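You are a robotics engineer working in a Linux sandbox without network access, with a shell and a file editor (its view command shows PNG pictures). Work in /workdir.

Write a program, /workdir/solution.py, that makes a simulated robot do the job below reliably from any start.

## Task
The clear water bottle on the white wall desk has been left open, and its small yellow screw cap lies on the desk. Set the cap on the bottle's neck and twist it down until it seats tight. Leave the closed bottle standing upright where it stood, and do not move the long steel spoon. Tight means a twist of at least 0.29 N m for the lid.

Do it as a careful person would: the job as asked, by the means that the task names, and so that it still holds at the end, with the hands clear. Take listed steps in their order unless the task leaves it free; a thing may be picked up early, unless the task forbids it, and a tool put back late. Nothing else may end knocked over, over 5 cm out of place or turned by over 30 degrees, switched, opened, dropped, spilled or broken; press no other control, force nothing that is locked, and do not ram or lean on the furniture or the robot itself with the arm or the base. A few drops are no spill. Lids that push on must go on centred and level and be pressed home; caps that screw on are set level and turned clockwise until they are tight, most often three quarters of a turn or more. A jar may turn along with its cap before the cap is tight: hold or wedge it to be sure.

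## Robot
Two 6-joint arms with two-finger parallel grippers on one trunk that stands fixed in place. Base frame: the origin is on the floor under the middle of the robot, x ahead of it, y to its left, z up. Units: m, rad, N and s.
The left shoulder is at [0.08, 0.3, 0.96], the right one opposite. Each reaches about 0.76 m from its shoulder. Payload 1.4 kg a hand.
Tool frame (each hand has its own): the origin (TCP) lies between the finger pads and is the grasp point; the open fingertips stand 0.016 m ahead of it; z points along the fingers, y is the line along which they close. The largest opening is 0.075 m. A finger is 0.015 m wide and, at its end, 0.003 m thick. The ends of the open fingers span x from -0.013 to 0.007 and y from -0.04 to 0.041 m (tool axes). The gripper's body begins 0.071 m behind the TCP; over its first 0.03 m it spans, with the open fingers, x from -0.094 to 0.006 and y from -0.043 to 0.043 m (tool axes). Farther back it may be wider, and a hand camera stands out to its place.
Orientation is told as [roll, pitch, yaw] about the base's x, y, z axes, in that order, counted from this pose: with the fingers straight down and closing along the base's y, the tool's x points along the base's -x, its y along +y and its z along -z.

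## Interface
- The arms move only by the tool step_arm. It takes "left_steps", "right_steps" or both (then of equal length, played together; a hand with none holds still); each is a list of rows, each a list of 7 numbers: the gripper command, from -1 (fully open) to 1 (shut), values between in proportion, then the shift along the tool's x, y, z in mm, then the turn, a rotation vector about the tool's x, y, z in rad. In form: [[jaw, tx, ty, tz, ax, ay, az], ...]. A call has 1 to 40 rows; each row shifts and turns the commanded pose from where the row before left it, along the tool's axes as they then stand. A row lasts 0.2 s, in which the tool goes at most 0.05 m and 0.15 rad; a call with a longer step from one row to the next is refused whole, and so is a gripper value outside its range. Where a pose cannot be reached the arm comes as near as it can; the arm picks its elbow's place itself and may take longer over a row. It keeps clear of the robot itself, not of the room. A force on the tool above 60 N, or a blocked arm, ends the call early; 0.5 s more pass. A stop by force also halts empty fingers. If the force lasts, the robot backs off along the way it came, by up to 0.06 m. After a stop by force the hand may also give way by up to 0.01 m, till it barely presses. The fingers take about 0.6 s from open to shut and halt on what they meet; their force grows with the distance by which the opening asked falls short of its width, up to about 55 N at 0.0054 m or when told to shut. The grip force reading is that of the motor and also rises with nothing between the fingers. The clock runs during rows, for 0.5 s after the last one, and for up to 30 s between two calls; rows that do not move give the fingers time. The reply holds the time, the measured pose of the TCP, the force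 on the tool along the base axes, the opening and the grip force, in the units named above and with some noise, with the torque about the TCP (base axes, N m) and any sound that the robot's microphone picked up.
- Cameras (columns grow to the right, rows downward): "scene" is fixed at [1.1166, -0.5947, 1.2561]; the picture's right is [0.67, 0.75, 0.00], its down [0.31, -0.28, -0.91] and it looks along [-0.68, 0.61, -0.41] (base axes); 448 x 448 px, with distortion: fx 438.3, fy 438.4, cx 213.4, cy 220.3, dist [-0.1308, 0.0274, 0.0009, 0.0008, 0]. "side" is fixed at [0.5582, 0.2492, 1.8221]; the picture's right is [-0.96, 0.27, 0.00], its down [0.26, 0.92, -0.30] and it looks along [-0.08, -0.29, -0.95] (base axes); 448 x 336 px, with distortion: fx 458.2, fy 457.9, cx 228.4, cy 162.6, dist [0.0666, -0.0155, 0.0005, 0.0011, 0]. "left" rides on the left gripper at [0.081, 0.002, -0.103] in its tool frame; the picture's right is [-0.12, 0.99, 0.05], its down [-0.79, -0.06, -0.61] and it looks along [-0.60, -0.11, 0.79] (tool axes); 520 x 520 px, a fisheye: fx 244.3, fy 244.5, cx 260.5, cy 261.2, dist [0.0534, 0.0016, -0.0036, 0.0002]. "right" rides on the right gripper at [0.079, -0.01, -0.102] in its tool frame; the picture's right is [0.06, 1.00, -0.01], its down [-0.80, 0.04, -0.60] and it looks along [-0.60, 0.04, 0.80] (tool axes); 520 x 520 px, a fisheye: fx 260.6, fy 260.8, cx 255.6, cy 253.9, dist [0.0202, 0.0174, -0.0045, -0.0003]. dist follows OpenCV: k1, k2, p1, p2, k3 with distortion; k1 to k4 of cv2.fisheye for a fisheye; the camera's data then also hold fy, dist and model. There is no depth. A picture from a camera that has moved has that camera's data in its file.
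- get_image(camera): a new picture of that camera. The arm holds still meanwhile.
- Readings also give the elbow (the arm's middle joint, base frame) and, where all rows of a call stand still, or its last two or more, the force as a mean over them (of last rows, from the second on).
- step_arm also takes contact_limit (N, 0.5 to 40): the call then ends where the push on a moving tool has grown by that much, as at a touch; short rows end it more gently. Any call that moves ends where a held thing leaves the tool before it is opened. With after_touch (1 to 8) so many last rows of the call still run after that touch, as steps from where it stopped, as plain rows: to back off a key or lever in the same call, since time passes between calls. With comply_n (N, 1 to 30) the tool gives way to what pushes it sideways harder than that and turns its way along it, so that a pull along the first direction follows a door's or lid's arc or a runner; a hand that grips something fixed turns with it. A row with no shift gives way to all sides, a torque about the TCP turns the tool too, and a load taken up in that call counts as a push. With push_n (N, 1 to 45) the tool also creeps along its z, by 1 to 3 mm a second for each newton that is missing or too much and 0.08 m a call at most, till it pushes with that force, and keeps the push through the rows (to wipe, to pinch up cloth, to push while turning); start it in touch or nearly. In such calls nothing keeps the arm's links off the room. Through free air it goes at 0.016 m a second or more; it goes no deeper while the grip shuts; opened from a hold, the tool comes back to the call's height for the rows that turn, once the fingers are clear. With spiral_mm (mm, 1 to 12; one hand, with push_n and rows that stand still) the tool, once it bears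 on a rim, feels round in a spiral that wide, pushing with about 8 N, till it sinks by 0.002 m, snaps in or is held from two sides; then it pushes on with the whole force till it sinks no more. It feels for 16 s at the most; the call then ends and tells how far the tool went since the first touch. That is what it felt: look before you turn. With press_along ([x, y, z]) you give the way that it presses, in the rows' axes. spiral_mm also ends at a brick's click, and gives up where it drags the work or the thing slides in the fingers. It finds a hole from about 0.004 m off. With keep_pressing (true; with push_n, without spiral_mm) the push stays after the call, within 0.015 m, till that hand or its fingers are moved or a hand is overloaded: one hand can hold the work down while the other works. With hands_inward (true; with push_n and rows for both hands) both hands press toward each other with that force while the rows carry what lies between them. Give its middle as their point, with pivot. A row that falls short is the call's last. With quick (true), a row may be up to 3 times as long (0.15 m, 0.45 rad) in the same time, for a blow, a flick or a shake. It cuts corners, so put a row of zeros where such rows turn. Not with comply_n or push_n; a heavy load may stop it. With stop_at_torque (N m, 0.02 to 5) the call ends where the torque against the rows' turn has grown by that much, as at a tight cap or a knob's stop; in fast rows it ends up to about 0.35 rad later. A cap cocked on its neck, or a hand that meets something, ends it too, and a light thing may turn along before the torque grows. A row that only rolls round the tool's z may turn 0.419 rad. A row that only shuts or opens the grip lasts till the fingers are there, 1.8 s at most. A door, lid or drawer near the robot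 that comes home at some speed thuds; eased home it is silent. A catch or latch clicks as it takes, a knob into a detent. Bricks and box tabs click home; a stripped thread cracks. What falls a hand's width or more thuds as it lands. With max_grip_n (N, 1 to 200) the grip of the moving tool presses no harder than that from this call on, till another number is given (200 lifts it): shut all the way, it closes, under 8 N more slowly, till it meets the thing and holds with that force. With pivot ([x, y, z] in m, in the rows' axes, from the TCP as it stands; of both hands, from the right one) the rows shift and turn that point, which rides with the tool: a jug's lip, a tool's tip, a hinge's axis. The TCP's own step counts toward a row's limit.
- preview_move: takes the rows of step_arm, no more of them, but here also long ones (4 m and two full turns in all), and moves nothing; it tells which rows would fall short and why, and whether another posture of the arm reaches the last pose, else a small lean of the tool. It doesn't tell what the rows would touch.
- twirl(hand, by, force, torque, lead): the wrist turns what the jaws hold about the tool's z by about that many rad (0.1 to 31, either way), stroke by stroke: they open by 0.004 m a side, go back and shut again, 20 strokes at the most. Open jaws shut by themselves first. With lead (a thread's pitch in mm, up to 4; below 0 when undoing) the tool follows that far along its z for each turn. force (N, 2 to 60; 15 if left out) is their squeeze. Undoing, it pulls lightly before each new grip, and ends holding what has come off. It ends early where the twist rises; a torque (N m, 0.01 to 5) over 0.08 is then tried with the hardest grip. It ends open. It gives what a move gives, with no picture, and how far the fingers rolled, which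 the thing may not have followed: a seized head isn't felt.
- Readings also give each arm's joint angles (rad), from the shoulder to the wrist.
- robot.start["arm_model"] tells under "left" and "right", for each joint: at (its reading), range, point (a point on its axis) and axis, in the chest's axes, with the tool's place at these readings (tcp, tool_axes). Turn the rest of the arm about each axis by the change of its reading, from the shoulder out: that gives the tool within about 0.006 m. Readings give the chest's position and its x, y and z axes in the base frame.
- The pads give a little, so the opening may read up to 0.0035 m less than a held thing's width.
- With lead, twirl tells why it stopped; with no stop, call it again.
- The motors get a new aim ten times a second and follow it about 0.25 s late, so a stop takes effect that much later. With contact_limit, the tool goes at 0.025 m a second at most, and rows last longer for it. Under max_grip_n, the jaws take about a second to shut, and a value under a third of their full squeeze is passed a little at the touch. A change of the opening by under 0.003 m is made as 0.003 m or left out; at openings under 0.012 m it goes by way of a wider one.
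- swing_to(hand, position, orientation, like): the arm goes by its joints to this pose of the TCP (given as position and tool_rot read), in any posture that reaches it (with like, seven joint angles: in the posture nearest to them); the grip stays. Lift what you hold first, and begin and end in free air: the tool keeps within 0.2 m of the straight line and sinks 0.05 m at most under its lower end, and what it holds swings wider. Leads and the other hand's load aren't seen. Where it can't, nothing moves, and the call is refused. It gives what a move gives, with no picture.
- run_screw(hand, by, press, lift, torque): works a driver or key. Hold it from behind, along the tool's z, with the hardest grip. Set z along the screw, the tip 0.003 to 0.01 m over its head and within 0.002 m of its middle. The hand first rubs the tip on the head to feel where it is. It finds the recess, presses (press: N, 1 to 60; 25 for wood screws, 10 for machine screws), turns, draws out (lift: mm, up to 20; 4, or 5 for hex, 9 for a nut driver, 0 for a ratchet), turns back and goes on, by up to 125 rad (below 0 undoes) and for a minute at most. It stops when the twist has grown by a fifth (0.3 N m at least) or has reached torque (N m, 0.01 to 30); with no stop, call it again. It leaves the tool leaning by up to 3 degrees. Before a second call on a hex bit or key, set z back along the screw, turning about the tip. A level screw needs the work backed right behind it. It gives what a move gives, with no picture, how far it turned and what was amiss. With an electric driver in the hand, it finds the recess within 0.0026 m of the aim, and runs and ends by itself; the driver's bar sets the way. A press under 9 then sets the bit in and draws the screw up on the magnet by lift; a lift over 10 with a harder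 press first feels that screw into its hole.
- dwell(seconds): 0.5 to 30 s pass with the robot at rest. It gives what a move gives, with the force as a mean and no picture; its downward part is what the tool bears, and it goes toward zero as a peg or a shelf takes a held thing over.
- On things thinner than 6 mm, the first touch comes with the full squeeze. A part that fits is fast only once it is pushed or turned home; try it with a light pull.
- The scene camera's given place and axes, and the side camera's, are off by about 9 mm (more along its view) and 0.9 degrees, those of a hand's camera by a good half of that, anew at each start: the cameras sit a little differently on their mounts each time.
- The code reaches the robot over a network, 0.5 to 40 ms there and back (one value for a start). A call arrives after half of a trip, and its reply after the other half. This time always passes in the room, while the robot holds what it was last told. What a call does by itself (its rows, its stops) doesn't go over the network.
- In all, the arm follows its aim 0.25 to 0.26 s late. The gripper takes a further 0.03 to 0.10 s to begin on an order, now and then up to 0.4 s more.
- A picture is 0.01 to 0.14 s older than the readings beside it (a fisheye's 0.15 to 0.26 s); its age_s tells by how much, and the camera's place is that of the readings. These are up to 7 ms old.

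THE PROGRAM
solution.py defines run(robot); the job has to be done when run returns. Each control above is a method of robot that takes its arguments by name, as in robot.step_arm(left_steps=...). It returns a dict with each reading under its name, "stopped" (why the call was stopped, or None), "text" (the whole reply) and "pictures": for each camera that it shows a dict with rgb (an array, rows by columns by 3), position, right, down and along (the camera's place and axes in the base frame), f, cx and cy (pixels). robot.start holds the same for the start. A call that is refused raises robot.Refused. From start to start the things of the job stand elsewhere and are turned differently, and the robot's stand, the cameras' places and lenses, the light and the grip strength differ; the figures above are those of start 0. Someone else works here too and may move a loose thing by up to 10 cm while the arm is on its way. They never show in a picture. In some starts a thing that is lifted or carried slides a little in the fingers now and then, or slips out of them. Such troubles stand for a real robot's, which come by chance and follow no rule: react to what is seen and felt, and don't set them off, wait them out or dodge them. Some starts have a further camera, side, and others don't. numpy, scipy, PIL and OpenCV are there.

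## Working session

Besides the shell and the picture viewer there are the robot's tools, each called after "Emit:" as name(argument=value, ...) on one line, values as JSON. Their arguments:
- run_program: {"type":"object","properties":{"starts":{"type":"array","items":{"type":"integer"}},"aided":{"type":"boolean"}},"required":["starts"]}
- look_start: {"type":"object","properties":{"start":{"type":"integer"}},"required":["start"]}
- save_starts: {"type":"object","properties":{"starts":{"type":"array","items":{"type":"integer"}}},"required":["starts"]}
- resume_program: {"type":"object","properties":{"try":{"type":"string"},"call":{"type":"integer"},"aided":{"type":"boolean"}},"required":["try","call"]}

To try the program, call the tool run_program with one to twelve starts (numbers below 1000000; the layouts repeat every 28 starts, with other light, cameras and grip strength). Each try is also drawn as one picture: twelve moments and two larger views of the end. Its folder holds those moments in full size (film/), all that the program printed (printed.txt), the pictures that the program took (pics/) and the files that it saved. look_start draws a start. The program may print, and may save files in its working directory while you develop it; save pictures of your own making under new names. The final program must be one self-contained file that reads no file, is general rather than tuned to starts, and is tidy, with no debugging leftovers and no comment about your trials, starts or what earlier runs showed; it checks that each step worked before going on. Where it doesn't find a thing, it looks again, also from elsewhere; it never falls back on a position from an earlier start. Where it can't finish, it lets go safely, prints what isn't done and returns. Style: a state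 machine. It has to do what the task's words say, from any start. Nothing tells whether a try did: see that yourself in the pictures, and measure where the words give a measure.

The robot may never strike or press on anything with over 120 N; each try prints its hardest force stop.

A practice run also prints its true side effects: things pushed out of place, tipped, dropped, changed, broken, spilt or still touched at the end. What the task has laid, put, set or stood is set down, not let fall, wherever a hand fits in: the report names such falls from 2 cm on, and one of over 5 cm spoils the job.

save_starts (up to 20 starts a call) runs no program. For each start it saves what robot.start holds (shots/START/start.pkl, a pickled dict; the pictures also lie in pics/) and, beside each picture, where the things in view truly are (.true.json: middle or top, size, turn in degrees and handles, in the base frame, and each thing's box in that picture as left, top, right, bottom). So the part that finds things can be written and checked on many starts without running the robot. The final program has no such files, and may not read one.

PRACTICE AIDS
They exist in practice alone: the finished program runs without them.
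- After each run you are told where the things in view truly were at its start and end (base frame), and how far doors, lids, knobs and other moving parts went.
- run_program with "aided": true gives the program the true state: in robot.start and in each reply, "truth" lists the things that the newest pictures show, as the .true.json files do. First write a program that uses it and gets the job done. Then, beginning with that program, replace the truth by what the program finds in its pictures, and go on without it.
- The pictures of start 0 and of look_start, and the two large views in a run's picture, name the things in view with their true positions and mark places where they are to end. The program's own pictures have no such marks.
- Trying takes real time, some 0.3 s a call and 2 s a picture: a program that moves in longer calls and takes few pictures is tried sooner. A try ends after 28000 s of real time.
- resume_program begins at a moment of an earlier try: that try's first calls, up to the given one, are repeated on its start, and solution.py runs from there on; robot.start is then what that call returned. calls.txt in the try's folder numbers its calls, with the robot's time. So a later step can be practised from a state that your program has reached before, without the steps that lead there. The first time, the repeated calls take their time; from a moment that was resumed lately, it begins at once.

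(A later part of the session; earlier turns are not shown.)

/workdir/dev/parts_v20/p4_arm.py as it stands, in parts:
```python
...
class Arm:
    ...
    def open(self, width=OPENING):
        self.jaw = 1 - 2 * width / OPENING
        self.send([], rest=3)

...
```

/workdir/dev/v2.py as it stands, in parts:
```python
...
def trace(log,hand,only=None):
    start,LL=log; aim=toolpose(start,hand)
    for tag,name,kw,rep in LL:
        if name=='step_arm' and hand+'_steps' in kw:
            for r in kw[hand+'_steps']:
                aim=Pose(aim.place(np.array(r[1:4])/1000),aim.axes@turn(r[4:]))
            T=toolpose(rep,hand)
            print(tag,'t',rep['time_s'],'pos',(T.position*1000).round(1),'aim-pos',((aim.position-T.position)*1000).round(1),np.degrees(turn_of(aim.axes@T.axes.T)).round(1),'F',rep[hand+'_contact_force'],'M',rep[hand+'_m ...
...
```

```bash
cd /workdir && cat dev/parts/p8_job.py
```

```text
# ------------------------------------------------------------------ the job

# where the left hand looks over the desk from (the right one: mirrored): position, heading and lean
LOOKOUTS = [([0.37, 0.27, 1.08], rad(-20), rad(38)), ([0.36, 0.11, 1.08], rad(0), rad(28)),
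            ([0.38, 0.38, 1.07], rad(-38), rad(30))]
NARROW = 0.048              # the opening round the cap
GENTLE = 14                 # N on the carried bottle: if it slid out, a hard pinch could flick it over
FIRM, TIGHT = 0.35, 0.55    # N m over the twist that the running thread and the joints' friction show
PATIENCE = 10               # troubles after which it only clears up


def along_view(picture, seen, guess, trust):
    """A better guess: a picture tells the direction well, and the distance only so far as it is trusted."""
    eye = picture.position
    return eye + unit(seen - eye) * (trust * norm(seen - eye) + (1 - trust) * norm(guess - eye))


def heading_of(pose):
    return np.arctan2(pose.axes[1, 2], pose.axes[0, 2])


class Job:
    """The state machine: each state does a step, checks it and gives the next state.

    The near hand handles the cap. The far one watches it being set on and holds the bottle.
    """

    def __init__(self, robot):
        self.near, self.far = Arm(robot, "left"), Arm(robot, "right")
        self.ring = self.cap = None     # where the near hand sees the neck's ring and the cap
        self.far_ring = None            # where the far hand sees the ring
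        self.surveyed = None            # where the ring was at the last survey,
        self.aside = self.bare = None   # the cap from there, and the bare desk round it
        self.place = None               # where the bottle is to stand for the work
        self.heading, self.lean = None, CAP_LEANS[0]    # of the hand that takes the cap
        self.stood = None               # where the ring was before the bottle was touched
        self.carrying = None            # "bottle" or "cap", while the near hand has it off its support
        self.held = None                # where that ring or cap is in the hand
        self.capped = self.tight = self.checked = False
        self.turned, self.twists = 0.0, []      # how far the cap was turned, and the twists felt on the way
        self.troubles = 0

    # -- helpers

    @property
    def shifted(self):
        return self.stood is not None and norm((self.ring - self.stood)[:2]) > 0.015

    @property
    def elsewhere(self):
        """After each trouble the hands look from a little elsewhere: in this direction."""
        return min(self.troubles, 1) * level(2.4 * self.troubles)

    def room(self, arm):
        other = self.far if arm is self.near else self.near
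        balls = other.balls(other.posture)
        if self.ring is None:
            return Room(balls, BALL_RADII, 0.0)
        bottle = room_round(self.ring)
        return Room(np.vstack([balls, bottle.middles]), np.hstack([BALL_RADII, bottle.radii]), bottle.floor + 0.02)

    def swing(self, arm, pose):
        arm.swing(pose, self.room(arm))

    def go_to_lookout(self, arm, number=0):
        position, heading, lean = LOOKOUTS[number]
        position = (position + 0.025 * self.elsewhere) * [1, arm.side, 1]
        self.swing(arm, Pose(position, arm.skew @ attitude(heading * arm.side, lean)))

    def look_out(self, arm, number, sightings):
        """Adds what a lookout shows to the sightings, nearest first. Until the work begins it shares out the hands."""
        self.go_to_lookout(arm, number)
        sighting = sight(arm.look())
        if sighting is not None:
            D(' sight', arm.name, number, mm(sighting.bottle.ring), round(sighting.bottle.match, 2), sighting.bottle.capped, None if sighting.aside is None else mm(sighting.aside))  #D
            sightings.append(sighting)
            sightings.sort(key=lambda sighting: sighting.distance)
            ring = sightings[0].bottle.ring
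            if self.stood is None and not self.carrying and ring[1] * self.near.side < 0:
                self.near, self.far = self.far, self.near

    def close_in(self, arm, locate, point, local, axes, gaps, tolerance):
        """Brings the hand's point `local` to a thing, along the fingers and looking again at each gap."""
        for gap in gaps:
            arm.move(pose_holding(point, local + gap * Z, axes), step=0.012 if gap else 0.006, free=gap > 0)
            point = locate(arm.look(), point)
        for _ in range(5):
            miss = point - arm.pose.place(local)
            D('  miss', mm(miss @ axes))  #D
            if np.all(np.abs(miss @ axes) < tolerance):
                arm.relax()
                return point
            arm.nudge(local, miss, [HEADING, SHOULDER, PITCH], weights=(0.6, 0.6, 0.6), tries=6)
            point = locate(arm.look(), point)
        raise Trouble(f"the {arm.name} hand does not get to its grip")

    def see_cap(self, picture, guess, reach=0.012):
        """The cap on the desk or on the neck."""
        cap = fit_cap(picture, guess, np.array([0.3, 1]) * reach * picture.scale(guess), distance_known=self.capped)
        D('  cap', mm(cap.point - guess), round(cap.share, 2), dg(cap.axis[:2]))  #D
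        if cap.share < (0.5 if self.capped else 0.65) or norm(cap.point - guess) > 2 * reach:
            raise Trouble("the cap is not where it was")
        return along_view(picture, cap.point, guess, 0.35 if self.capped else 1.0)

    def see_held(self, picture):
        """Checks that the cap is in the fingers, and follows it where it slides."""
        guess = self.near.pose.place(self.held)
        cap = fit_cap(picture, guess, (6, 16))
        D('    in hand', mm(self.near.pose.local(cap.point) - cap_grip(self.lean)), round(cap.share, 2), dg(cap.axis[:2]), self.near.width)  #D
        if cap.share < 0.5 or not self.near.holds(2 * CAP.radius):
            raise Trouble("the cap is not in the fingers as it was")
        self.held = self.near.pose.local(along_view(picture, cap.point, guess, 0.2))
        return cap

    def see_ring(self, picture, guess, reach=0.012):
        """Shut fingers hide the ring's sides, and with them how far it is."""
        ring = fit_top(picture, guess, CLOSED if self.tight else LOOSE if self.capped else RING, reach)
        D('  ring', mm(ring.point - guess), round(ring.share, 2))  #D
        gripped = self.near.jaw == 1
        seen = along_view(picture, ring.point, guess, 0.0 if gripped else 1.0)
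        if ring.share < (0.3 if gripped else 0.4 if self.capped else 0.55) or norm(seen - guess) > 2 * reach:
            raise Trouble("the bottle is not where it was")
        return along_view(picture, seen, guess, 0.5)

    def see_bottle(self, picture, capped=None):
        bottle = fit_bottle(picture, self.ring, 0.04, capped)
        D('  bottle', mm(bottle.ring - self.ring), round(bottle.match, 2), dg(bottle.axis[:2]), bottle.capped, self.tr())  #D
        if bottle.match < 0.3:
            raise Trouble("the bottle is not where it was")
        return bottle

    def carry_bottle(self, goal):
        """Takes the bottle by its top, carries it low over the desk without turning it and stands it down.

        It goes in short hops and looks after each, so that a bottle that has slid is not dragged over.
        """
        arm, heading = self.near, self.near.link.bearing((self.ring + goal) / 2)
        height, radius = (SCREWED_ON, CAP.radius) if self.capped else (NECK_HEIGHT, NECK_RADIUS)
        at = lambda ring, lean, gap: pose_holding(ring + height * UP, NECK_GRIP + gap * Z, attitude(heading, lean))
        lean = least_lean(arm, lambda lean: [at(ring + [0.008, 0, 2 * LIFT], lean, gap)
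                                             for ring in (self.ring, goal) for gap in (0, STANDOFF)], rad(32))
        axes = attitude(heading, lean)
        D('carry', mm(goal - self.ring), dg(lean))  #D
        self.swing(arm, at(self.ring, lean, STANDOFF))
        self.ring = self.close_in(arm, self.see_ring, self.see_ring(arm.look(), self.ring, 0.025),
                                  NECK_GRIP - height * axes[2], axes, (0.04, 0.015, 0), 0.003)
        if self.stood is None:
            self.stood = self.ring
        arm.shut(GENTLE)
        D('  width', arm.width)  #D
        if not arm.holds(2 * radius):
            raise Trouble("the fingers missed the bottle's neck")
        gripped = arm.pose.local(self.see_ring(arm.look(), self.ring))
        self.carrying, self.held = "bottle", gripped
        goal = np.array([*goal[:2], self.ring[2]])
        arm.bear(3.4)
        for place in np.linspace(self.ring, goal, int(norm(goal - self.ring) / HOP) + 2):
            arm.carry(pose_holding(place + LIFT * UP, self.held, axes))
            self.held = arm.pose.local(self.see_ring(arm.look(), arm.pose.place(self.held)))
            D('  lifted', round(arm.load, 1), mm(arm.pose.place(self.held) - place), mm(norm(self.held - gripped)), self.tr())  #D
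            if norm(self.held - gripped) > 0.008 or not arm.holds(2 * radius):
                raise Trouble("the bottle slides out of the fingers")
        self.stand_bottle(goal)

    def stand_bottle(self, goal):
        arm = self.near
        arm.move(arm.pose.shifted(goal - arm.pose.place(self.held)), step=0.004, free=False)
        arm.bear(-1.0)
        self.ring = arm.pose.place(self.held)
        D('  down', mm(self.ring - goal), arm.force, self.tr())  #D
        arm.relax()
        arm.open()
        self.carrying = None
        arm.back_off(STANDOFF)

    def gauge(self):
        """Where the held cap is from the ring, and its axis. The far hand's view tells the depth of the near one's."""
        first = self.near.look()
        cap = self.see_held(first)
        ring = fit_ring(first, self.ring, cap, 12)
        if ring.share > 0.4:
            self.ring = along_view(first, ring.point, self.ring, 0.5)
        offset, axis = self.near.pose.place(self.held) - self.ring, cap.axis
        second = self.far.look()
        far_cap = fit_cap(second, self.far_ring + offset, (1, 4, 8, 16), axis)
        far_ring = fit_ring(second, self.far_ring, far_cap, 5)
        D('    shares', *np.round([cap.share, ring.share, far_cap.share, far_ring.share], 2), dg(cap.axis[:2]), dg(far_cap.axis[:2]), mm(offset))  #D
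        if min(far_cap.share, far_ring.share) > 0.6:
            self.far_ring = along_view(second, far_ring.point, self.far_ring, 0.0)
            seen = crossing([first.position - self.ring, second.position - self.far_ring],
                            [cap.point - first.position, far_cap.point - second.position])
            self.ring = self.ring - 0.7 * (seen - offset)
            self.held = self.near.pose.local(self.ring + seen)
            offset, axis = seen, unit(2 * axis + far_cap.axis)
        elif ring.share <= 0.4:
            raise Trouble("the bottle is not where it was")
        D('  gauge', mm(offset), self.tr())  #D
        return offset, axis

    def post_watch(self):
        """Puts the far hand's camera before the neck."""
        arm = self.far
        self.swing(arm, watch_pose(arm, self.ring).shifted(0.015 * self.elsewhere[1] * UP))
        bottle = self.see_bottle(arm.look(), self.capped)
        self.far_ring = arm.level_by(bottle.axis)(bottle.ring)

    def grip_cap(self, cap, heading, gaps):
        """Grips the cap where it sits on the neck."""
        arm, axes = self.near, attitude(heading, self.lean)
        cap = self.close_in(arm, self.see_cap, self.see_cap(arm.look(), cap), cap_grip(self.lean), axes, gaps, 0.0025)
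        arm.shut(45)
        if not arm.holds(2 * CAP.radius):
            raise Trouble("the fingers missed the cap")
        self.held, self.ring = arm.pose.local(cap), cap - SCREWED_ON * UP

    # -- states

    def rise(self):
        for arm in (self.near, self.far):
            position = arm.pose.position
            arm.move(Pose(position + 0.13 * UP, attitude(arm.link.bearing(position), rad(10))), step=0.025)
        return self.survey

    def survey(self):
        """Finds bottle, cap and bare desk from several lookouts."""
        sightings = []
        for arm in (self.near, self.far):
            self.look_out(arm, 0, sightings)
        for arm in (self.near, self.far):
            for number in range(1, len(LOOKOUTS)):
                self.look_out(arm, number, sightings)
            asides = [sighting.aside for sighting in sightings if sighting.aside is not None]
            if asides or sightings and (self.carrying or sightings[0].bottle.capped):
                break
            self.go_to_lookout(arm)
        if not sightings:
            raise Trouble("the bottle is not to be seen")
        self.ring, self.surveyed = sightings[0].bottle.ring, None
        self.bare = np.any([sighting.bare for sighting in sightings], axis=0)
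        if not self.carrying:
            self.cap, self.aside = None, np.median(asides, axis=0) if asides else None
        return self.study

    def study(self):
        """Looks at the bottle from close by, which also tells the upright and whether the cap is on."""
        arm, heading = self.near, self.near.link.bearing(self.ring) + rad(12) * self.elsewhere[1]
        view = lambda lean: [pose_holding(self.ring, 0.135 * Z, attitude(heading, lean))]
        self.swing(arm, view(least_lean(arm, view, rad(32)))[0])
        picture = arm.look()
        bottle = self.see_bottle(picture)
        cap = None if bottle.capped or self.carrying else find_cap(picture, bottle)
        levelled = arm.level_by(bottle.axis)
        self.ring, self.capped = levelled(bottle.ring), bottle.capped
        self.tight &= self.capped
        if self.surveyed is None:
            self.surveyed = self.ring
        if cap is not None:
            self.cap = levelled(cap)
        elif self.cap is None and self.aside is not None:
            self.cap = self.ring + self.aside
        return self.plan

    def plan(self):
        bare = ndimage.shift(self.bare, (self.surveyed - self.ring)[:2] / CELL, order=0)
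        quitting = self.troubles > PATIENCE
        if self.carrying:
            if workable(self.near, self.far, self.ring, self.lean) and not quitting:
                return self.bring_cap
            self.cap, self.heading = plan_rest(self.near, self.ring, self.cap, bare, self.lean)
            return self.lay_cap
        loose = self.capped and not self.tight      # then the bottle cannot be carried by its top
        if self.tight or quitting:
            self.checked = True
            return self.put_back if self.shifted and not loose else self.leave
        if loose:
            self.lean = max([self.lean, *CAP_LEANS], key=lambda lean: workable(self.near, self.far, self.ring, lean))
            return self.resume
        if self.cap is None:
            raise Trouble("the cap is not to be seen")
        self.place, self.heading, self.lean = plan_work(self.near, self.far, self.ring, self.cap, bare)
        D(' plan', mm(self.ring), mm(self.cap), dg(self.heading - self.near.link.bearing(self.cap)), mm(self.place - self.ring), dg(self.lean))  #D
        return self.shift_bottle if norm(self.place - self.ring) > 0 else self.pick_cap

    def shift_bottle(self):
        self.carry_bottle(self.place)
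        return self.study

    def pick_cap(self):
        arm, axes, grip = self.near, attitude(self.heading, self.lean), cap_grip(self.lean)
        self.swing(arm, pose_holding(self.cap, grip + STANDOFF * Z, axes))
        self.cap = self.see_cap(arm.look(), self.cap, 0.025)
        arm.open(NARROW)
        self.cap = self.close_in(arm, self.see_cap, self.cap, grip, axes, (0.035, 0.012, 0), 0.002)
        arm.shut(40)
        D('  width', arm.width)  #D
        if not arm.holds(2 * CAP.radius):
            raise Trouble("the fingers missed the cap")
        self.carrying, self.held = "cap", arm.pose.local(self.cap)
        arm.back_off(STANDOFF)
        self.see_held(arm.look())
        D('  held', mm(self.held - grip), self.tr())  #D
        return self.bring_cap

    def lay_cap(self):
        arm = self.near
        target = pose_holding(self.cap, self.held, attitude(self.heading, self.lean))
        self.swing(arm, target.shifted(-STANDOFF * target.axes[:, 2]))
        arm.move(target.shifted(0.012 * UP))
        arm.nudge(self.held, -0.035 * UP, [SHOULDER], tries=1)
        self.cap = arm.pose.place(self.held)
        arm.relax()
        arm.open(NARROW)
        self.carrying = None
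        arm.back_off(STANDOFF)
        arm.open()
        return self.study

    def bring_cap(self):
        """Holds the cap over the neck, in view of both hands, so that it is level once the shoulder lowers it."""
        arm, heading = self.near, headings(self.near, self.far, self.ring)[1]
        tip = tipping(UP - 0.02 / arm.link.distance(self.ring) * level(arm.link.bearing(self.ring)))
        over = lambda lean, height: pose_holding(self.ring + height * UP, self.held, tip @ attitude(heading, lean))
        self.swing(arm, over(self.lean, 0.04).shifted(-0.05 * attitude(heading, self.lean)[:, 2]))
        picture = arm.look()
        ring = fit_ring(picture, self.ring, self.see_held(picture), 30)
        D('  ring', mm(ring.point - self.ring), round(ring.share, 2))  #D
        if ring.share < 0.5:
            raise Trouble("the bottle is not where it was")
        self.ring = along_view(picture, ring.point, self.ring, 0.5)
        self.post_watch()
        arm.move(over(self.lean, ON_RIM + 0.018))
        tilt = self.gauge()[1] @ tip @ level(heading)
        if abs(tilt) > rad(2.5):
            lean = least_lean(arm, lambda lean: [over(lean, ON_RIM + 0.01)], self.lean + tilt)
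            D('  level', dg(tilt), dg(lean - self.lean))  #D
            arm.move(over(lean, ON_RIM + 0.016))
        return self.seat_cap

    def seat_cap(self):
        """Lines the cap up just over the rim and lowers it, until it goes on."""
        arm, hover = self.near, (ON_RIM + 0.005) * UP
        offset = self.gauge()[0]
        if self.stood is None:
            self.stood = self.ring
        for _ in range(36):
            if norm(offset[:2]) < 0.0009 and offset[2] < hover[2] + 0.004 or offset[2] < ON_RIM - 0.002:
                arm.nudge(self.held, (SET_ON - 0.009 - offset[2]) * UP, [SHOULDER], (0, 0, 1), tries=1)
            elif offset[2] < ON_RIM + 0.002:
                arm.nudge(self.held, hover - offset, [SHOULDER], (0, 0, 0.3))
            else:
                arm.nudge(self.held, hover - offset, [HEADING, SHOULDER, PITCH], (1, 1, 0.3))
            offset = self.gauge()[0]
            if offset[2] < (SET_ON + ON_RIM) / 2 and norm(offset[:2]) < 0.005:
                self.carrying, self.capped, self.turned = None, True, 0.0
                return self.hold_bottle
        raise Trouble("the cap does not go onto the neck")

    def resume(self):
        """Takes the work up again where the cap is on the neck already."""
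        self.go_to_lookout(self.near)
        self.post_watch()
        return self.hold_bottle

    def hold_bottle(self):
        arm = self.far
        starts = [hold_pose(arm, self.far_ring, lean, HOLD_GAPS[0]) for lean in HOLD_LEANS]
        axes = max(starts, key=lambda pose: min(arm.solve(pose)[1], 0.03)).axes

        def see_body(picture, guess):
            """From close by, where the hand shades the label, only its sides count."""
            close = norm(guess - arm.pose.position) < 0.045
            bottle = fit_body(picture, Bottle(guess - HOLD_HEIGHT * UP, UP), 0.006 if close else 0.012)
            change = bottle.at(HOLD_HEIGHT) - guess
            D('  body', mm(change @ axes), round(bottle.match, 2), dg(bottle.axis[:2]))  #D
            if close:
                return guess + 0.7 * axes[:, 1] * (change @ axes[:, 1])
            if bottle.match < 0.35:
                raise Trouble("the bottle is not where it was")
            return guess + change

        body = self.far_ring + HOLD_HEIGHT * UP
        self.close_in(arm, see_body, body, np.zeros(3), axes, HOLD_GAPS, [0.008, 0.003, 0.012])
        arm.shut(35)
        D('  width', arm.width, self.tr())  #D
        if not arm.holds(2 * BODY_RADIUS):
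            raise Trouble("the fingers missed the bottle")
        return self.twist if self.near.holds(2 * CAP.radius) else self.reach_cap

    def reach_cap(self):
        arm, cap = self.near, self.ring + SCREWED_ON * UP
        heading = headings(arm, self.far, self.ring)[1]
        self.swing(arm, pose_holding(cap, cap_grip(self.lean) + 0.05 * Z, attitude(heading, self.lean)))
        cap = self.see_ring(arm.look(), self.ring, 0.025) + SCREWED_ON * UP
        arm.open(NARROW)
        self.grip_cap(cap, heading, (0.025, 0))
        return self.twist

    def twist(self):
        """One clockwise stroke about the neck, bit by bit and pressing lightly, until the twist rises."""
        arm = self.near
        start, middle = arm.pose, arm.pose.place(self.held)
        stroke = heading_of(start) - headings(arm, self.far, self.ring)[2]
        out = []  #D
        angle, rise = 0.0, [0.0]
        while angle < stroke and not self.tight:
            angle += rad(2.5 if rise[-1] < 0.25 else 1.25)
            pose = start.turned(-angle * UP, middle).shifted(-0.004 * UP)
            if arm.solve(pose)[1] < 0:
                break
            arm.follow([pose], rest=0, free=False)
            self.twists.append((arm.moment + np.cross(arm.pose.position - middle, arm.force))[2])
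            out.append('%d' % round(100 * self.twists[-1]))  #D
            rise = np.array(self.twists[-10:]) - np.percentile(self.twists, 30)
            self.tight = rise[-1] > TIGHT or rise.min() > FIRM
        self.turned += heading_of(start) - heading_of(arm.pose)
        D('  twist', *out, '|', dg(self.turned), mm(arm.pose.place(self.held) - middle), arm.width, self.tr())  #D
        arm.relax()
        arm.open(NARROW)
        if self.tight:
            return self.let_go
        if self.turned > rad(720):
            self.turned = 0.0
            raise Trouble("the cap does not get tight")
        return self.regrip

    def regrip(self):
        cap, heading = self.ring + SCREWED_ON * UP, headings(self.near, self.far, self.ring)[0]
        self.near.move(pose_holding(cap, cap_grip(self.lean), attitude(heading, self.lean)))
        self.grip_cap(cap, heading, ())
        return self.twist

    def let_go(self):
        self.near.open()
        self.near.back_off(0.07, rise=0.02)
        self.far.relax()
        self.far.open()
        self.far.back_off(0.11)
        self.go_to_lookout(self.far)
        return self.study

    def put_back(self):
        self.checked = False
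        self.carry_bottle(self.stood)
        return self.study

    def leave(self):
        for arm in (self.near, self.far):
            self.go_to_lookout(arm)
        self.near.look(), self.far.look()  #D
        return None

    def recover(self):
        """Gets both hands clear without dropping anything; a loose cap stays in the fingers."""
        arm = self.near
        arm.send([], rest=3)
        if self.carrying == "bottle" and arm.width > NECK_RADIUS:
            self.stand_bottle(arm.pose.place(self.held) * [1, 1, 0] + self.ring * UP)
        if not (self.carrying == "cap" and arm.holds(2 * CAP.radius)):
            self.carrying = None
        for arm in (self.near, self.far):
            arm.relax()
            if arm is self.near and self.carrying:
                arm.nudge(self.held, 0.025 * UP, [SHOULDER], (0, 0, 0.2))
            else:
                arm.open()
            if self.room(arm).clearance(arm.balls(arm.posture)) < 0.04:
                arm.back_off(0.1)
        return self.survey if self.troubles <= PATIENCE + 2 else self.give_up

    def give_up(self):
        if self.carrying:
            self.lay_cap()
        return self.leave

    def after(self, trouble):
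        """The state that follows a trouble."""
        print("Trouble:", trouble)
        D('TROUBLE', trouble, self.tr())  #D
        self.troubles += 1
        self.checked = False
        return self.recover if self.troubles <= PATIENCE + 5 else None

    def report(self):
        undone = [text for wrong, text in (
            (not self.capped, "the cap is not on the bottle"),
            (not self.tight, "the cap is not tight"),
            (self.shifted, "the bottle is not back where it stood"),
            (not self.checked, "the bottle was not seen standing at the end")) if wrong]
        if undone:
            print("Not done:", "; ".join(undone))
        else:
            print(f"Done: the cap was turned by {np.degrees(self.turned):.0f} degrees, until the twist read "
                  f"{self.twists[-1]:.2f} N m, and the bottle stands where it stood.")


def run(robot):
    robot = Spy(robot)  #D
    job = Job(robot)
    Job.tr = lambda self: truth_line(robot)  #D
    inject(job, robot)  #D
    state = job.rise
    while state:
        robot.tag = state.__name__; D(state.__name__)  #D
        try:
            state = state()
        except (Trouble, np.linalg.LinAlgError) as trouble:
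            state = job.after(trouble)
        except Exception:  #D
            robot.save(); raise  #D
    job.report()
    robot.save()  #D
```

```bash
cd /workdir && python3 - <<'E'
import glob,ast,numpy as np
T=[]
for f in glob.glob('runs/039_*/trace.txt'):
    for l in open(f):
        if 'TRIAL' in l: T.append(ast.literal_eval(l.split('TRIAL')[1].strip()))
T=np.array(T)
for b in (0,-0.9,-1.8):
    s=T[T[:,0]==b]; print(b,len(s),(s[:,6]<16.35).mean().round(2))
for lo in np.arange(-2.5,1,0.5):
    s=T[(T[:,1]>=lo)&(T[:,1]<lo+.5)]; print(lo,len(s),(s[:,6]<16.35).mean().round(2) if len(s) else None)
E
grep -n -B6 -A3 TROUBLE runs/039_start106/trace.txt | cut -c1-200 | head -80
```

```text
0 39 0.51
-0.9 37 0.51
-1.8 36 0.17
-2.5 14 0.14
-2.0 14 0.14
-1.5 21 0.24
-1.0 18 0.5
-0.5 27 0.67
0.0 14 0.36
0.5 3 1.0
319-  body [-2.6, -0.2, -0.1] 0.71 [3.8, -0.8]
320-  body [-4.5, -2.6, -0.0] 0.49 [4.3, -2.9]
321-  body [-6.5, -3.3, -2.3] 0.37 [2.9, -1.9]
322-  miss [0.2, -1.5, -0.5]
323-  width 0.0607 T: b[481.0, 262.0, 845.0] t7 y32.0 | lid[12.0, 1.0, 13.5] t7 y-107.0
324-twist
325:TROUBLE a move of the left arm was refused: row 1 steps farther than a row can; nothing moved T: b[481.0, 262.0, 845.0] t7 y32.0 | lid[12.0, 1.0, 13.5] t7 y-107.0
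326-recover
327-survey
328- sight left 0 [478.5, 255.1, 927.6] 0.72 True None
```

```bash
cd /workdir && ls dev/parts && cat dev/parts/p6*.py | head -420
```

```text
p0_head.py
p1_geom.py
p2_link.py
p3_camera.py
p4_arm.py
p5_things.py
p6_find.py
p7_plan.py
p8_job.py


# ------------------------------------------------------------ finding things

WORKING_HEIGHTS = 0.8, 1.1      # where the arms can work on a neck
CELL = 0.005
CELLS = np.stack(np.meshgrid(*[np.arange(-70, 71) * CELL] * 2, [0.0], indexing="ij"), -1)[:, :, 0]


def yellow_rays(picture, count):
    """Toward the spots that stand out most in yellow."""
    tint = picture.yellow / (blur(picture.grey, 1.5) + 60)
    lift = np.max([blur(tint, size) - blur(tint, 2.5 * size) for size in (1.5, 3, 6, 12)], axis=0)
    rows, columns = np.nonzero((lift == ndimage.maximum_filter(lift, 9)) & (lift > 0.03))
    pixels = np.stack([columns, rows], -1)[np.argsort(-lift[rows, columns])].astype(float)
    pixels = pixels[picture.shows(pixels)][:count]
    return picture.rays(pixels) if len(pixels) else []


def fit_bottle(picture, guess, reach=0.02, capped=None):
    """The bottle whose ring lies within `reach` of a guess. Unless it is told, it finds whether the cap is on."""
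    fits = {top: fit_top(picture, guess, top, reach) for top in (RING, LOOSE, CLOSED)}
    top = LOOSE if fits[LOOSE].share > fits[CLOSED].share + 0.05 else CLOSED
    if capped is None:
        capped = fits[top].share > max(0.75, 0.8 * fits[RING].share)
    top = top if capped else RING
    bottle = fit_label(picture, fits[top].point)
    middle = bottle.at(over_ring(top))
    fit = fit_puck(picture, yellow_near(picture, middle), top, middle, bottle.axis, (2, 2), depth=0.001)
    bottle = fit_label(picture, fit.point - over_ring(top) * bottle.axis)
    return bottle._replace(match=bottle.match * min(1.0, fit.share / 0.8), capped=capped)


def at_working_height(points):
    return (points[..., 2] > WORKING_HEIGHTS[0]) & (points[..., 2] < WORKING_HEIGHTS[1])


def find_bottle(picture):
    """The bottle anywhere in a picture, or None."""
    steps = np.linspace(-rad(8), rad(8), 7)
    tilts = np.array([[a, b, 0] for a in steps for b in steps])
    guesses = []
    for ray in yellow_rays(picture, 18):
        rings = picture.position + np.geomspace(0.1, 0.9, 45)[:, None] * ray
        rings = np.repeat(rings[at_working_height(rings)], len(tilts), 0)
        if len(rings):
            match = label_match(picture, rings, UP, np.resize(tilts, rings.shape))
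            guesses.append((match.max(), rings[match.argmax()]))
    guesses.sort(key=lambda guess: -guess[0])
    bottles = [fit_bottle(picture, ring) for _, ring in guesses[:5]]
    bottles = [bottle for bottle in bottles
               if bottle.match > 0.48 and at_working_height(bottle.ring) and norm(bottle.ring - picture.position) < 0.8]
    return max(bottles, key=lambda bottle: bottle.match, default=None)


def find_cap(picture, bottle):
    """The middle of the cap, which lies on the desk beside the bottle, or None."""
    foot, axis = bottle.at(FOOT), bottle.axis
    best, found = 0.0, None
    for ray in yellow_rays(picture, 8):
        distance = ((foot - picture.position) @ axis + CAP.height / 2) / min(ray @ axis, -1e-3)
        guess = picture.position + distance * ray
        if distance > 0 and norm(guess - foot) < 0.5 and norm(np.cross(bottle.ring - guess, ray)) > 0.025:
            cap = fit_cap(picture, guess, [12], axis, distance_known=False)
            fits = abs(np.log(norm(cap.point - picture.position) / distance)) < 0.2
            inside = yellowness(picture, CAP, cap.point)
            if fits and cap.share > 0.7 and inside > 55 and cap.share * inside > best:
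                ray = unit(cap.point - picture.position)
                best, found = cap.share * inside, picture.position + distance * ray
    return found


def bare_desk(picture, bottle, cap):
    """Which of the CELLS round the bottle's foot show bare desk."""
    foot = bottle.at(FOOT)
    points = foot + CELLS @ tipping(bottle.axis).T
    pixels = picture.project(points)
    colours = sample(np.log(blur(picture.rgb, 1.2) + 20), pixels)
    changes = norm(np.concatenate(np.gradient(colours, axis=(0, 1)), -1))
    spine = picture.project(bottle.at(np.linspace(FOOT, MOUTH, 20)[:, None]))
    hidden = norm(pixels[:, :, None] - spine).min(-1) < 1.2 * BODY_RADIUS * picture.scale(bottle.at(LABEL_TOP))
    plain = ndimage.binary_opening(picture.shows(pixels) & ~hidden & (changes < 0.08), iterations=3)
    patches = ndimage.label(plain)[0]
    beside = np.bincount(patches[plain & (norm(CELLS) < 0.08)], minlength=1)
    bare = np.isin(patches, np.flatnonzero(beside > 30)) | (norm(CELLS) < 0.05)
    return bare if cap is None else bare | (norm(points - cap) < 0.045)


class Sighting(NamedTuple):
    bottle: Bottle
    distance: float
    aside: np.ndarray       # where the cap lies from the ring, or None
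    bare: np.ndarray


def sight(picture):
    """What a picture shows of the bottle and round it, or None."""
    bottle = find_bottle(picture)
    if bottle is None:
        return None
    cap = find_cap(picture, bottle)
    aside = None if cap is None else (cap - bottle.ring) @ tipping(bottle.axis)
    return Sighting(bottle, norm(bottle.ring - picture.position), aside, bare_desk(picture, bottle, cap))
```

```bash
cd /workdir && cat dev/parts/p4_arm.py; sed -n 290,330p runs/039_start106/trace.txt | cut -c1-200
```

```text
# -------------------------------------------------------------------- arms

OPENING = 0.075
HEADING, SHOULDER, ELBOW, PITCH = range(4)
# about how far friction lets each joint trail, when it falls and when it rises
TRAIL = rad([[-0.15, -0.68, -0.3, -0.4, -0.2, -0.25], [0.15, 0.55, 0.5, 0.3, 0.2, 0.22]])
STIFFNESS = np.array([80, 80, 80, 10, 10, 14])      # N m per rad
# balls that cover fingers, gripper, wrist and camera: x, y, z (tool axes) and radius
HAND_BALLS = np.array([[-0.003, 0.04, 0.004, 0.014], [-0.003, -0.04, 0.004, 0.014],
                       [-0.015, 0.046, -0.03, 0.022], [-0.015, -0.046, -0.03, 0.022],
                       [-0.035, 0.055, -0.072, 0.034], [-0.035, -0.055, -0.072, 0.034],
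                       [-0.044, 0, -0.095, 0.052], [-0.044, 0, -0.166, 0.042], [-0.1, 0, -0.17, 0.042],
                       [0.03, 0, -0.115, 0.018], [0.082, 0, -0.105, 0.024]])
FOREARM = np.linspace(0, 1, 5)
BALL_RADII = np.array([*HAND_BALLS[:, 3], *np.full(len(FOREARM), 0.05)])
CLEARANCE = 0.02


class Trouble(Exception):
    """A step did not work out."""


class Room(NamedTuple):
    """What an arm keeps off: balls, and a floor."""
    middles: np.ndarray
    radii: np.ndarray
    floor: float

    def clearance(self, balls):
        gaps = (norm(balls[..., None, :] - self.middles) - self.radii).min(-1)
        return (np.minimum(gaps, balls[..., 2] - self.floor) - BALL_RADII).min(-1)


class Arm:
    """One arm with its camera.

    Its commands lead each joint by what friction and load make it trail, and its
    poses are the readings turned by `skew`, so that upright things are seen upright.
    """

    def __init__(self, robot, name):
        self.robot, self.name = robot, name
        self.link = Linkage(robot.start["arm_model"][name], np.array(robot.start["chest position"]))
        self.side = np.sign(self.link.base[1])
        self.skew = np.eye(3)
        self.read(robot.start)
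        self.command = self.reading
        self.jaw, self.load = -1.0, 0.0
        self.leads = TRAIL.copy()
        picture = Picture(robot.start["pictures"][name])
        self.camera = Pose(self.reading.local(picture.position), self.reading.axes.T @ picture.axes)
        self.lens, self.edges = self.camera.position, []
        self.calibrate(picture)

    def calibrate(self, picture):
        """Finds where the camera truly sits in the hand, from its first few pictures of the open fingers."""
        if len(self.edges) < 4 and self.jaw == -1:
            self.edges.append(edges_of(picture))
            self.lens = self.camera.position + mount_error(picture, self.reading, sum(self.edges))

    def read(self, reply):
        value = lambda key: np.array(reply[f"{self.name}_{key}"], float)
        axes = Rotation.from_euler("xyz", value("tool_rot")).as_matrix() @ TOOL_DOWN
        self.reading = Pose(value("position"), axes)
        self.force, self.moment = value("contact_force"), value("moment")
        self.width = float(value("width"))

    @property
    def pose(self):
        return Pose(self.reading.position, self.skew @ self.reading.axes)

    @property
    def posture(self):
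        return self.link.solve(self.reading)[0]

    @property
    def aim(self):
        """The commanded posture."""
        return self.link.solve(self.command)[0]

    def sag(self, posture):
        """How far each joint gives under a newton in the fingers."""
        return self.link.slopes(posture)[:, 2] / STIFFNESS

    def solve(self, pose):
        return self.link.solve(Pose(pose.position, self.skew.T @ pose.axes))

    def reaches(self, *poses):
        return all(self.solve(pose)[1] > 0.12 for pose in poses)

    def balls(self, postures):
        elbow, pitch, position, axes = self.link.frames(np.reshape(postures, (-1, 6)))
        hand = position[:, None] + HAND_BALLS[:, :3] @ (self.skew @ axes).transpose(0, 2, 1)
        forearm = pitch[:, None] + FOREARM[:, None] * (elbow - pitch)[:, None]
        return np.concatenate([hand, forearm], 1).reshape(*np.shape(postures)[:-1], -1, 3)

    def look(self):
        """A picture of the hand's camera, which also tells where the tool has come to."""
        picture = Picture(self.robot.get_image(camera=self.name)["pictures"][self.name])
        self.reading = pose_holding(picture.position, self.camera.position, picture.axes @ self.camera.axes.T)
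        self.calibrate(picture)
        picture.position = self.pose.place(self.lens)
        picture.axes = self.skew @ picture.axes
        return picture

    def level_by(self, axis):
        """Takes an axis in the last picture for upright. Gives what becomes of that picture's points."""
        rotation, about = tipping(axis).T, self.reading.position
        self.skew = rotation @ self.skew
        return lambda point: about + rotation @ (point - about)

    def send(self, commands, rest=0, **options):
        """Runs through commanded poses, a row for each, and rests for some rows."""
        poses = [self.command, *commands]
        rows = [[self.jaw, *(1000 * a.local(b.position)).tolist(), *turn_of(a.axes.T @ b.axes).tolist()]
                for a, b in zip(poses, poses[1:])]
        rows += [[self.jaw, 0, 0, 0, 0, 0, 0]] * rest
        for first in range(0, len(rows), 40):
            try:
                reply = self.robot.step_arm(**{f"{self.name}_steps": rows[first:first + 40]}, **options)
            except self.robot.Refused as refusal:
                raise Trouble(f"a move of the {self.name} arm was refused: {refusal}")
            self.read(reply)
            if reply["stopped"] or "out of reach" in reply["text"]:
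                self.anchor(reply)
                raise Trouble(f"the {self.name} arm was stopped: {reply['stopped'] or 'out of reach'}")
            self.command = poses[min(first + 40, len(commands))]

    def anchor(self, reply):
        """After a stop the commanded pose is unknown: this sets it to where the hand has come."""
        self.command, self.load = self.reading, 0.0
        position, orientation, like = (reply[f"{self.name}_{key}"] for key in ("position", "tool_rot", "joint angles"))
        try:
            self.read(self.robot.swing_to(hand=self.name, position=position, orientation=orientation, like=like))
        except self.robot.Refused:
            pass

    def ramp(self, aim, rows=3, rest=1):
        start, aim = self.aim, self.link.limited(aim)
        self.send([self.link.pose(start + share * (aim - start)) for share in eased(rows)], rest)

    def drive(self, postures, rest=2, free=True):
        """Takes the joints along a way. After a move through free air it learns how far they trail."""
        joints, reached, aim = np.arange(6), self.posture, self.aim
        moved, rising, commands = np.zeros(6, bool), np.zeros(6, int), []
        for posture in postures:
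            moving = np.abs(posture - reached) > rad(0.05)
            rising = np.where(moving, posture > reached, rising)
            reached = np.where(moving, posture, reached)
            aim = np.where(moving, posture + self.leads[rising, joints] + self.load * self.sag(posture), aim)
            moved |= moving
            commands.append(self.link.pose(self.link.limited(aim)))
        self.send(commands, rest)
        if free:
            self.leads[rising, joints] += 0.3 * moved * (reached - self.posture)
            self.leads = np.clip(self.leads, TRAIL - rad(0.5), TRAIL + rad(0.5))

    def follow(self, path, **options):
        postures, spares = zip(*map(self.solve, path))
        if min(spares) < -0.03:
            raise Trouble(f"the {self.name} arm cannot reach {path[-1].position.round(2)}")
        self.drive(postures, **options)

    def move(self, target, step=0.012, **options):
        self.follow(straight_path(self.pose, target, step), **options)

    def nudge(self, local, shift, joints, weights=(1, 1, 1), tries=10):
        """Shifts the hand's point `local` a little, by few joints. They stick and slip, so it tries repeatedly."""
        goal, middle = self.pose.place(local) + shift, self.leads.mean(0)
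        for _ in range(tries):
            posture, change = self.posture, np.zeros(6)
            slopes = self.link.slopes(posture, local) * weights
            miss = (goal - self.pose.place(local)) * weights
            change[joints] = np.linalg.lstsq(slopes[joints].T, miss, rcond=0.05)[0]
            moving = norm(slopes) * np.abs(change) > 0.0005
            if not moving.any():
                break
            lead = self.aim - posture
            lead = np.where(moving & ((lead - middle) * change < 0), middle, lead)
            self.ramp(posture + lead + moving * change, max(2, norm(miss) / 0.004))
        D('      nudge', _, mm(goal - self.pose.place(local)))  #D

    def swing(self, target, room):
        """Goes by the joints, which stays within reach, and round what is in the way."""
        start, (end, spare) = self.posture, self.solve(target)
        if spare < 0:
            raise Trouble(f"the {self.name} arm cannot reach {target.position.round(2)}")
        bulges = np.random.default_rng(0).normal(size=(400, 6)) * np.linspace(0, 0.6, 400)[:, None]
        shares = np.linspace(0, 1, 25)[:, None]
        ways = start + shares * (end - start) + np.sin(np.pi * shares) * bulges[:, None]
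        balls = self.balls(ways)
        gaps, lengths = room.clearance(balls), norm(np.diff(balls, axis=1)).max(-1)
        wanted = np.minimum(0.06, np.minimum(gaps[0, 0] + 0.3 * shares, gaps[0, -1] + 0.3 * (1 - shares)))[:, 0]
        costs = lengths.sum(1) + 20 * np.maximum(wanted - gaps, 0).max(1)
        usable = gaps.min(1) > min(CLEARANCE, gaps[0, 0], gaps[0, -1]) - 0.005
        usable &= self.link.allows(ways[:, 4:-2]).all(1)
        if not usable.any():
            raise Trouble(f"the {self.name} arm finds no clear way to {target.position.round(2)}")
        best = np.argmin(np.where(usable, costs, np.inf))
        rows = np.cumsum([0, *np.maximum(lengths[best] / 0.025, np.abs(np.diff(ways[best], axis=0)).sum(1) / 0.11)])
        shares = np.interp(eased(rows[-1]) * rows[-1], rows, shares[:, 0])[:, None]
        self.drive(start + shares * (end - start) + np.sin(np.pi * shares) * bulges[best])

    def bear(self, load):
        """Takes up so many newtons of weight."""
        self.ramp(self.aim + (load - self.load) * self.sag(self.posture), 4, rest=2)
        self.load = load

    def carry(self, target):
        """Moves slowly with a load, and takes up more or less of its weight until the hand is at its height."""
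        self.move(target, step=0.006, free=False)
        for _ in range(3):
            short = target.position[2] - self.pose.position[2]
            if abs(short) < 0.005:
                break
            self.bear(self.load + 0.7 * short / (self.sag(self.posture) ** 2 @ STIFFNESS))

    def relax(self):
        """Stops pressing on what the hand touches."""
        self.ramp(self.posture + self.leads.mean(0), 1)
        self.load = 0.0

    def back_off(self, distance, rise=0.0):
        """Draws the hand back along its fingers, as far as it can up to that distance."""
        for share in (1.0, 0.6, 0.3):
            target = self.pose.shifted(share * (rise * UP - distance * self.pose.axes[:, 2]))
            if self.solve(target)[1] > 0.02:
                return self.move(target)

    def open(self, width=OPENING):
        self.jaw = 1 - 2 * width / OPENING
        self.send([], rest=3)

    def shut(self, force):
        self.jaw = 1.0
        self.send([], rest=2, max_grip_n=force)

    def holds(self, width):
        return self.jaw == 1 and abs(self.width - width) < 0.14 * width
  gauge [0.9, -0.3, 14.4] T: b[470.0, 267.0, 844.0] t1 y25.0 | lid[3.0, -1.0, 14.5] t7 y-105.0
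TRIAL [-0.9, -1.2, 0.7, 24.4, 0.9, -0.2, 14.4]
      nudge 4 [2.6, -0.2, -0.9]
    in hand [0.0, -0.5, -1.7] 0.59 [-1.6, 3.8] 0.0307
    shares 0.59 0.92 0.78 0.81 [-1.6, 3.8] [3.9, -0.3] [-2.7, 2.0, 27.5]
  gauge [0.1, 0.0, 27.5] T: b[467.0, 267.0, 843.0] t0 y24.0 | lid[0.0, 0.0, 26.5] t6 y-104.0
      nudge 3 [-0.5, -0.2, -0.3]
    in hand [-0.3, -0.2, -0.5] 0.84 [6.9, 3.2] 0.0307
    shares 0.84 0.89 0.85 0.82 [6.9, 3.2] [5.0, 0.7] [-2.9, 1.1, 23.6]
  gauge [-1.5, 0.2, 24.4] T: b[467.0, 267.0, 843.0] t0 y24.0 | lid[-1.0, 0.0, 23.5] t7 y-104.0
      nudge 0 [-10.6, 1.9, -18.6]
    in hand [-0.5, -0.3, -0.5] 0.85 [5.3, 2.7] 0.0307
    shares 0.85 0.75 0.78 0.88 [5.3, 2.7] [5.5, 1.7] [1.6, -1.6, 19.3]
  gauge [0.0, -0.3, 21.4] T: b[473.0, 266.0, 845.0] t3 y24.0 | lid[4.0, -1.0, 20.5] t6 y-105.0
TRIAL [-1.8, -1.5, 0.1, 24.4, 0.1, -0.3, 21.4]
seat_cap
    in hand [-0.6, -0.3, -0.4] 0.82 [5.2, 2.8] 0.0307
    shares 0.82 0.88 0.78 0.81 [5.2, 2.8] [5.4, 1.5] [-0.7, -0.2, 20.1]
  gauge [-0.7, -0.0, 21.4] T: b[473.0, 266.0, 845.0] t3 y24.0 | lid[4.0, -1.0, 20.5] t6 y-105.0
      nudge 0 [-15.6, 1.4, -15.1]
    in hand [-0.4, -0.2, -0.3] 0.89 [3.9, 3.2] 0.0307
    shares 0.89 0.66 0.78 0.62 [3.9, 3.2] [0.8, 2.6] [7.8, -6.5, 13.1]
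  gauge [-0.6, -0.0, 17.5] T: b[481.0, 265.0, 845.0] t7 y24.0 | lid[12.0, -2.0, 19.5] t4 y-106.0
      nudge 0 [1.2, -1.4, -7.5]
    in hand [0.0, -0.3, -1.1] 0.82 [7.7, 1.5] 0.0307
    shares 0.82 0.6 0.81 0.73 [7.7, 1.5] [6.4, 2.2] [-1.0, 1.6, 12.0]
  gauge [1.1, 0.2, 12.1] T: b[480.0, 263.0, 845.0] t6 y31.0 | lid[11.0, 1.0, 13.5] t6 y-106.0
hold_bottle
  body [-6.6, 9.0, -15.0] 0.75 [3.6, -2.5]
  body [-2.6, -0.2, -0.1] 0.71 [3.8, -0.8]
  body [-4.5, -2.6, -0.0] 0.49 [4.3, -2.9]
  body [-6.5, -3.3, -2.3] 0.37 [2.9, -1.9]
  miss [0.2, -1.5, -0.5]
  width 0.0607 T: b[481.0, 262.0, 845.0] t7 y32.0 | lid[12.0, 1.0, 13.5] t7 y-107.0
twist
TROUBLE a move of the left arm was refused: row 1 steps farther than a row can; nothing moved T: b[481.0, 262.0, 845.0] t7 y32.0 | lid[12.0, 1.0, 13.5] t7 y-107.0
recover
survey
 sight left 0 [478.5, 255.1, 927.6] 0.72 True None
 sight left 1 [464.5, 271.4, 931.0] 0.74 True None
 sight left 2 [489.4, 254.8, 934.0] 0.66 True None
```

```bash
cd /workdir && grep -h TROUBLE runs/039_*/trace.txt | cut -c1-200; grep -n -B14 -A2 "does not get to its grip" runs/039_start123/trace.txt | cut -c1-170; cat dev/exp_seat.py
```

```text
TROUBLE a move of the left arm was refused: row 1 steps farther than a row can; nothing moved T: b[481.0, 262.0, 845.0] t7 y32.0 | lid[12.0, 1.0, 13.5] t7 y-107.0
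TROUBLE the left hand does not get to its grip T: b[435.0, 274.0, 841.0] t8 y6.0 | lid[7.0, 12.0, 12.5] t8 y-19.0
TROUBLE the bottle is not where it was T: b[415.0, 260.0, 839.0] t0 y11.0 | lid[20.0, 2.0, 25.5] t2 y-60.0
TROUBLE the bottle is not where it was T: b[398.0, 261.0, 839.0] t0 y12.0 | lid[12.0, 0.0, 25.5] t1 y-56.0
TROUBLE the bottle is not where it was T: b[485.0, 196.0, 843.0] t0 y106.0 | lid[25.0, -3.0, 25.5] t2 y-66.0
TROUBLE the bottle is not where it was T: b[471.0, -142.0, 848.0] t0 y-40.0 | lid[15.0, 4.0, 25.5] t1 y-39.0
TROUBLE the bottle is not where it was T: b[447.0, -140.0, 850.0] t11 y-41.0 | lid[19.0, 7.0, 13.5] t19 y-39.0
TROUBLE the cap is not in the fingers as it was T: b[411.0, -152.0, 848.0] t0 y-40.0 | lid[-24.0, -22.0, 83.5] t13 y-45.0
382-      nudge 5 [1.0, 0.3, -0.1]
383-  cap [2.8, 3.8, -0.7] 0.99 [3.2, -0.1]
384-  miss [-1.4, 4.7, 1.7]
385-      nudge 5 [1.3, 2.2, 1.6]
386-  cap [2.1, 1.7, -0.9] 0.93 [3.1, -0.7]
387-  miss [-2.4, 4.4, 0.4]
388-      nudge 5 [1.7, 1.9, 1.5]
389-  cap [2.4, 1.7, 0.1] 0.95 [2.6, -1.0]
390-  miss [-3.6, 4.1, 0.2]
391-      nudge 5 [0.8, -0.6, 0.4]
392-  cap [-5.0, 8.1, 0.3] 0.99 [3.5, 6.9]
393-  miss [0.9, 7.3, -0.6]
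394-      nudge 4 [0.2, 0.1, 0.9]
395-  cap [-1.2, 1.3, 0.5] 0.92 [2.4, 6.9]
396:TROUBLE the left hand does not get to its grip T: b[435.0, 274.0, 841.0] t8 y6.0 | lid[7.0, 12.0, 12.5] t8 y-19.0
397-recover
398-survey

def seat_many(self):
    arm = self.near; out = level(arm.link.bearing(self.ring)); offset = self.gauge()[0]
    if self.stood is None: self.stood = self.ring
    while self.trial < 15:
        bias = (0, -0.0009, -0.0018)[self.trial % 3]; self.trial += 1
        hover = (ON_RIM + 0.005) * UP + bias * out
        for _ in range(10):
            if offset[2] < ON_RIM + 0.002: arm.nudge(self.held, hover - offset, [SHOULDER], (0, 0, 0.3))
            elif norm((offset - hover)[:2]) < 0.0009 and offset[2] < hover[2] + 0.004:
                arm.nudge(self.held, (SET_ON - 0.009 - offset[2]) * UP, [SHOULDER], (0, 0, 1), tries=1)
                before, offset = offset, self.gauge()[0]; F = np.array([out, np.cross(UP, out), UP])
                D('TRIAL', [1000 * bias, *mm(F @ before), *mm(F @ offset)]); break
            else: arm.nudge(self.held, hover - offset, [HEADING, SHOULDER, PITCH], (1, 1, 0.3))
            offset = self.gauge()[0]
    return self.seat_once
Job.trial, Job.seat_once, Job.seat_cap = 0, Job.seat_cap, seat_many
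```

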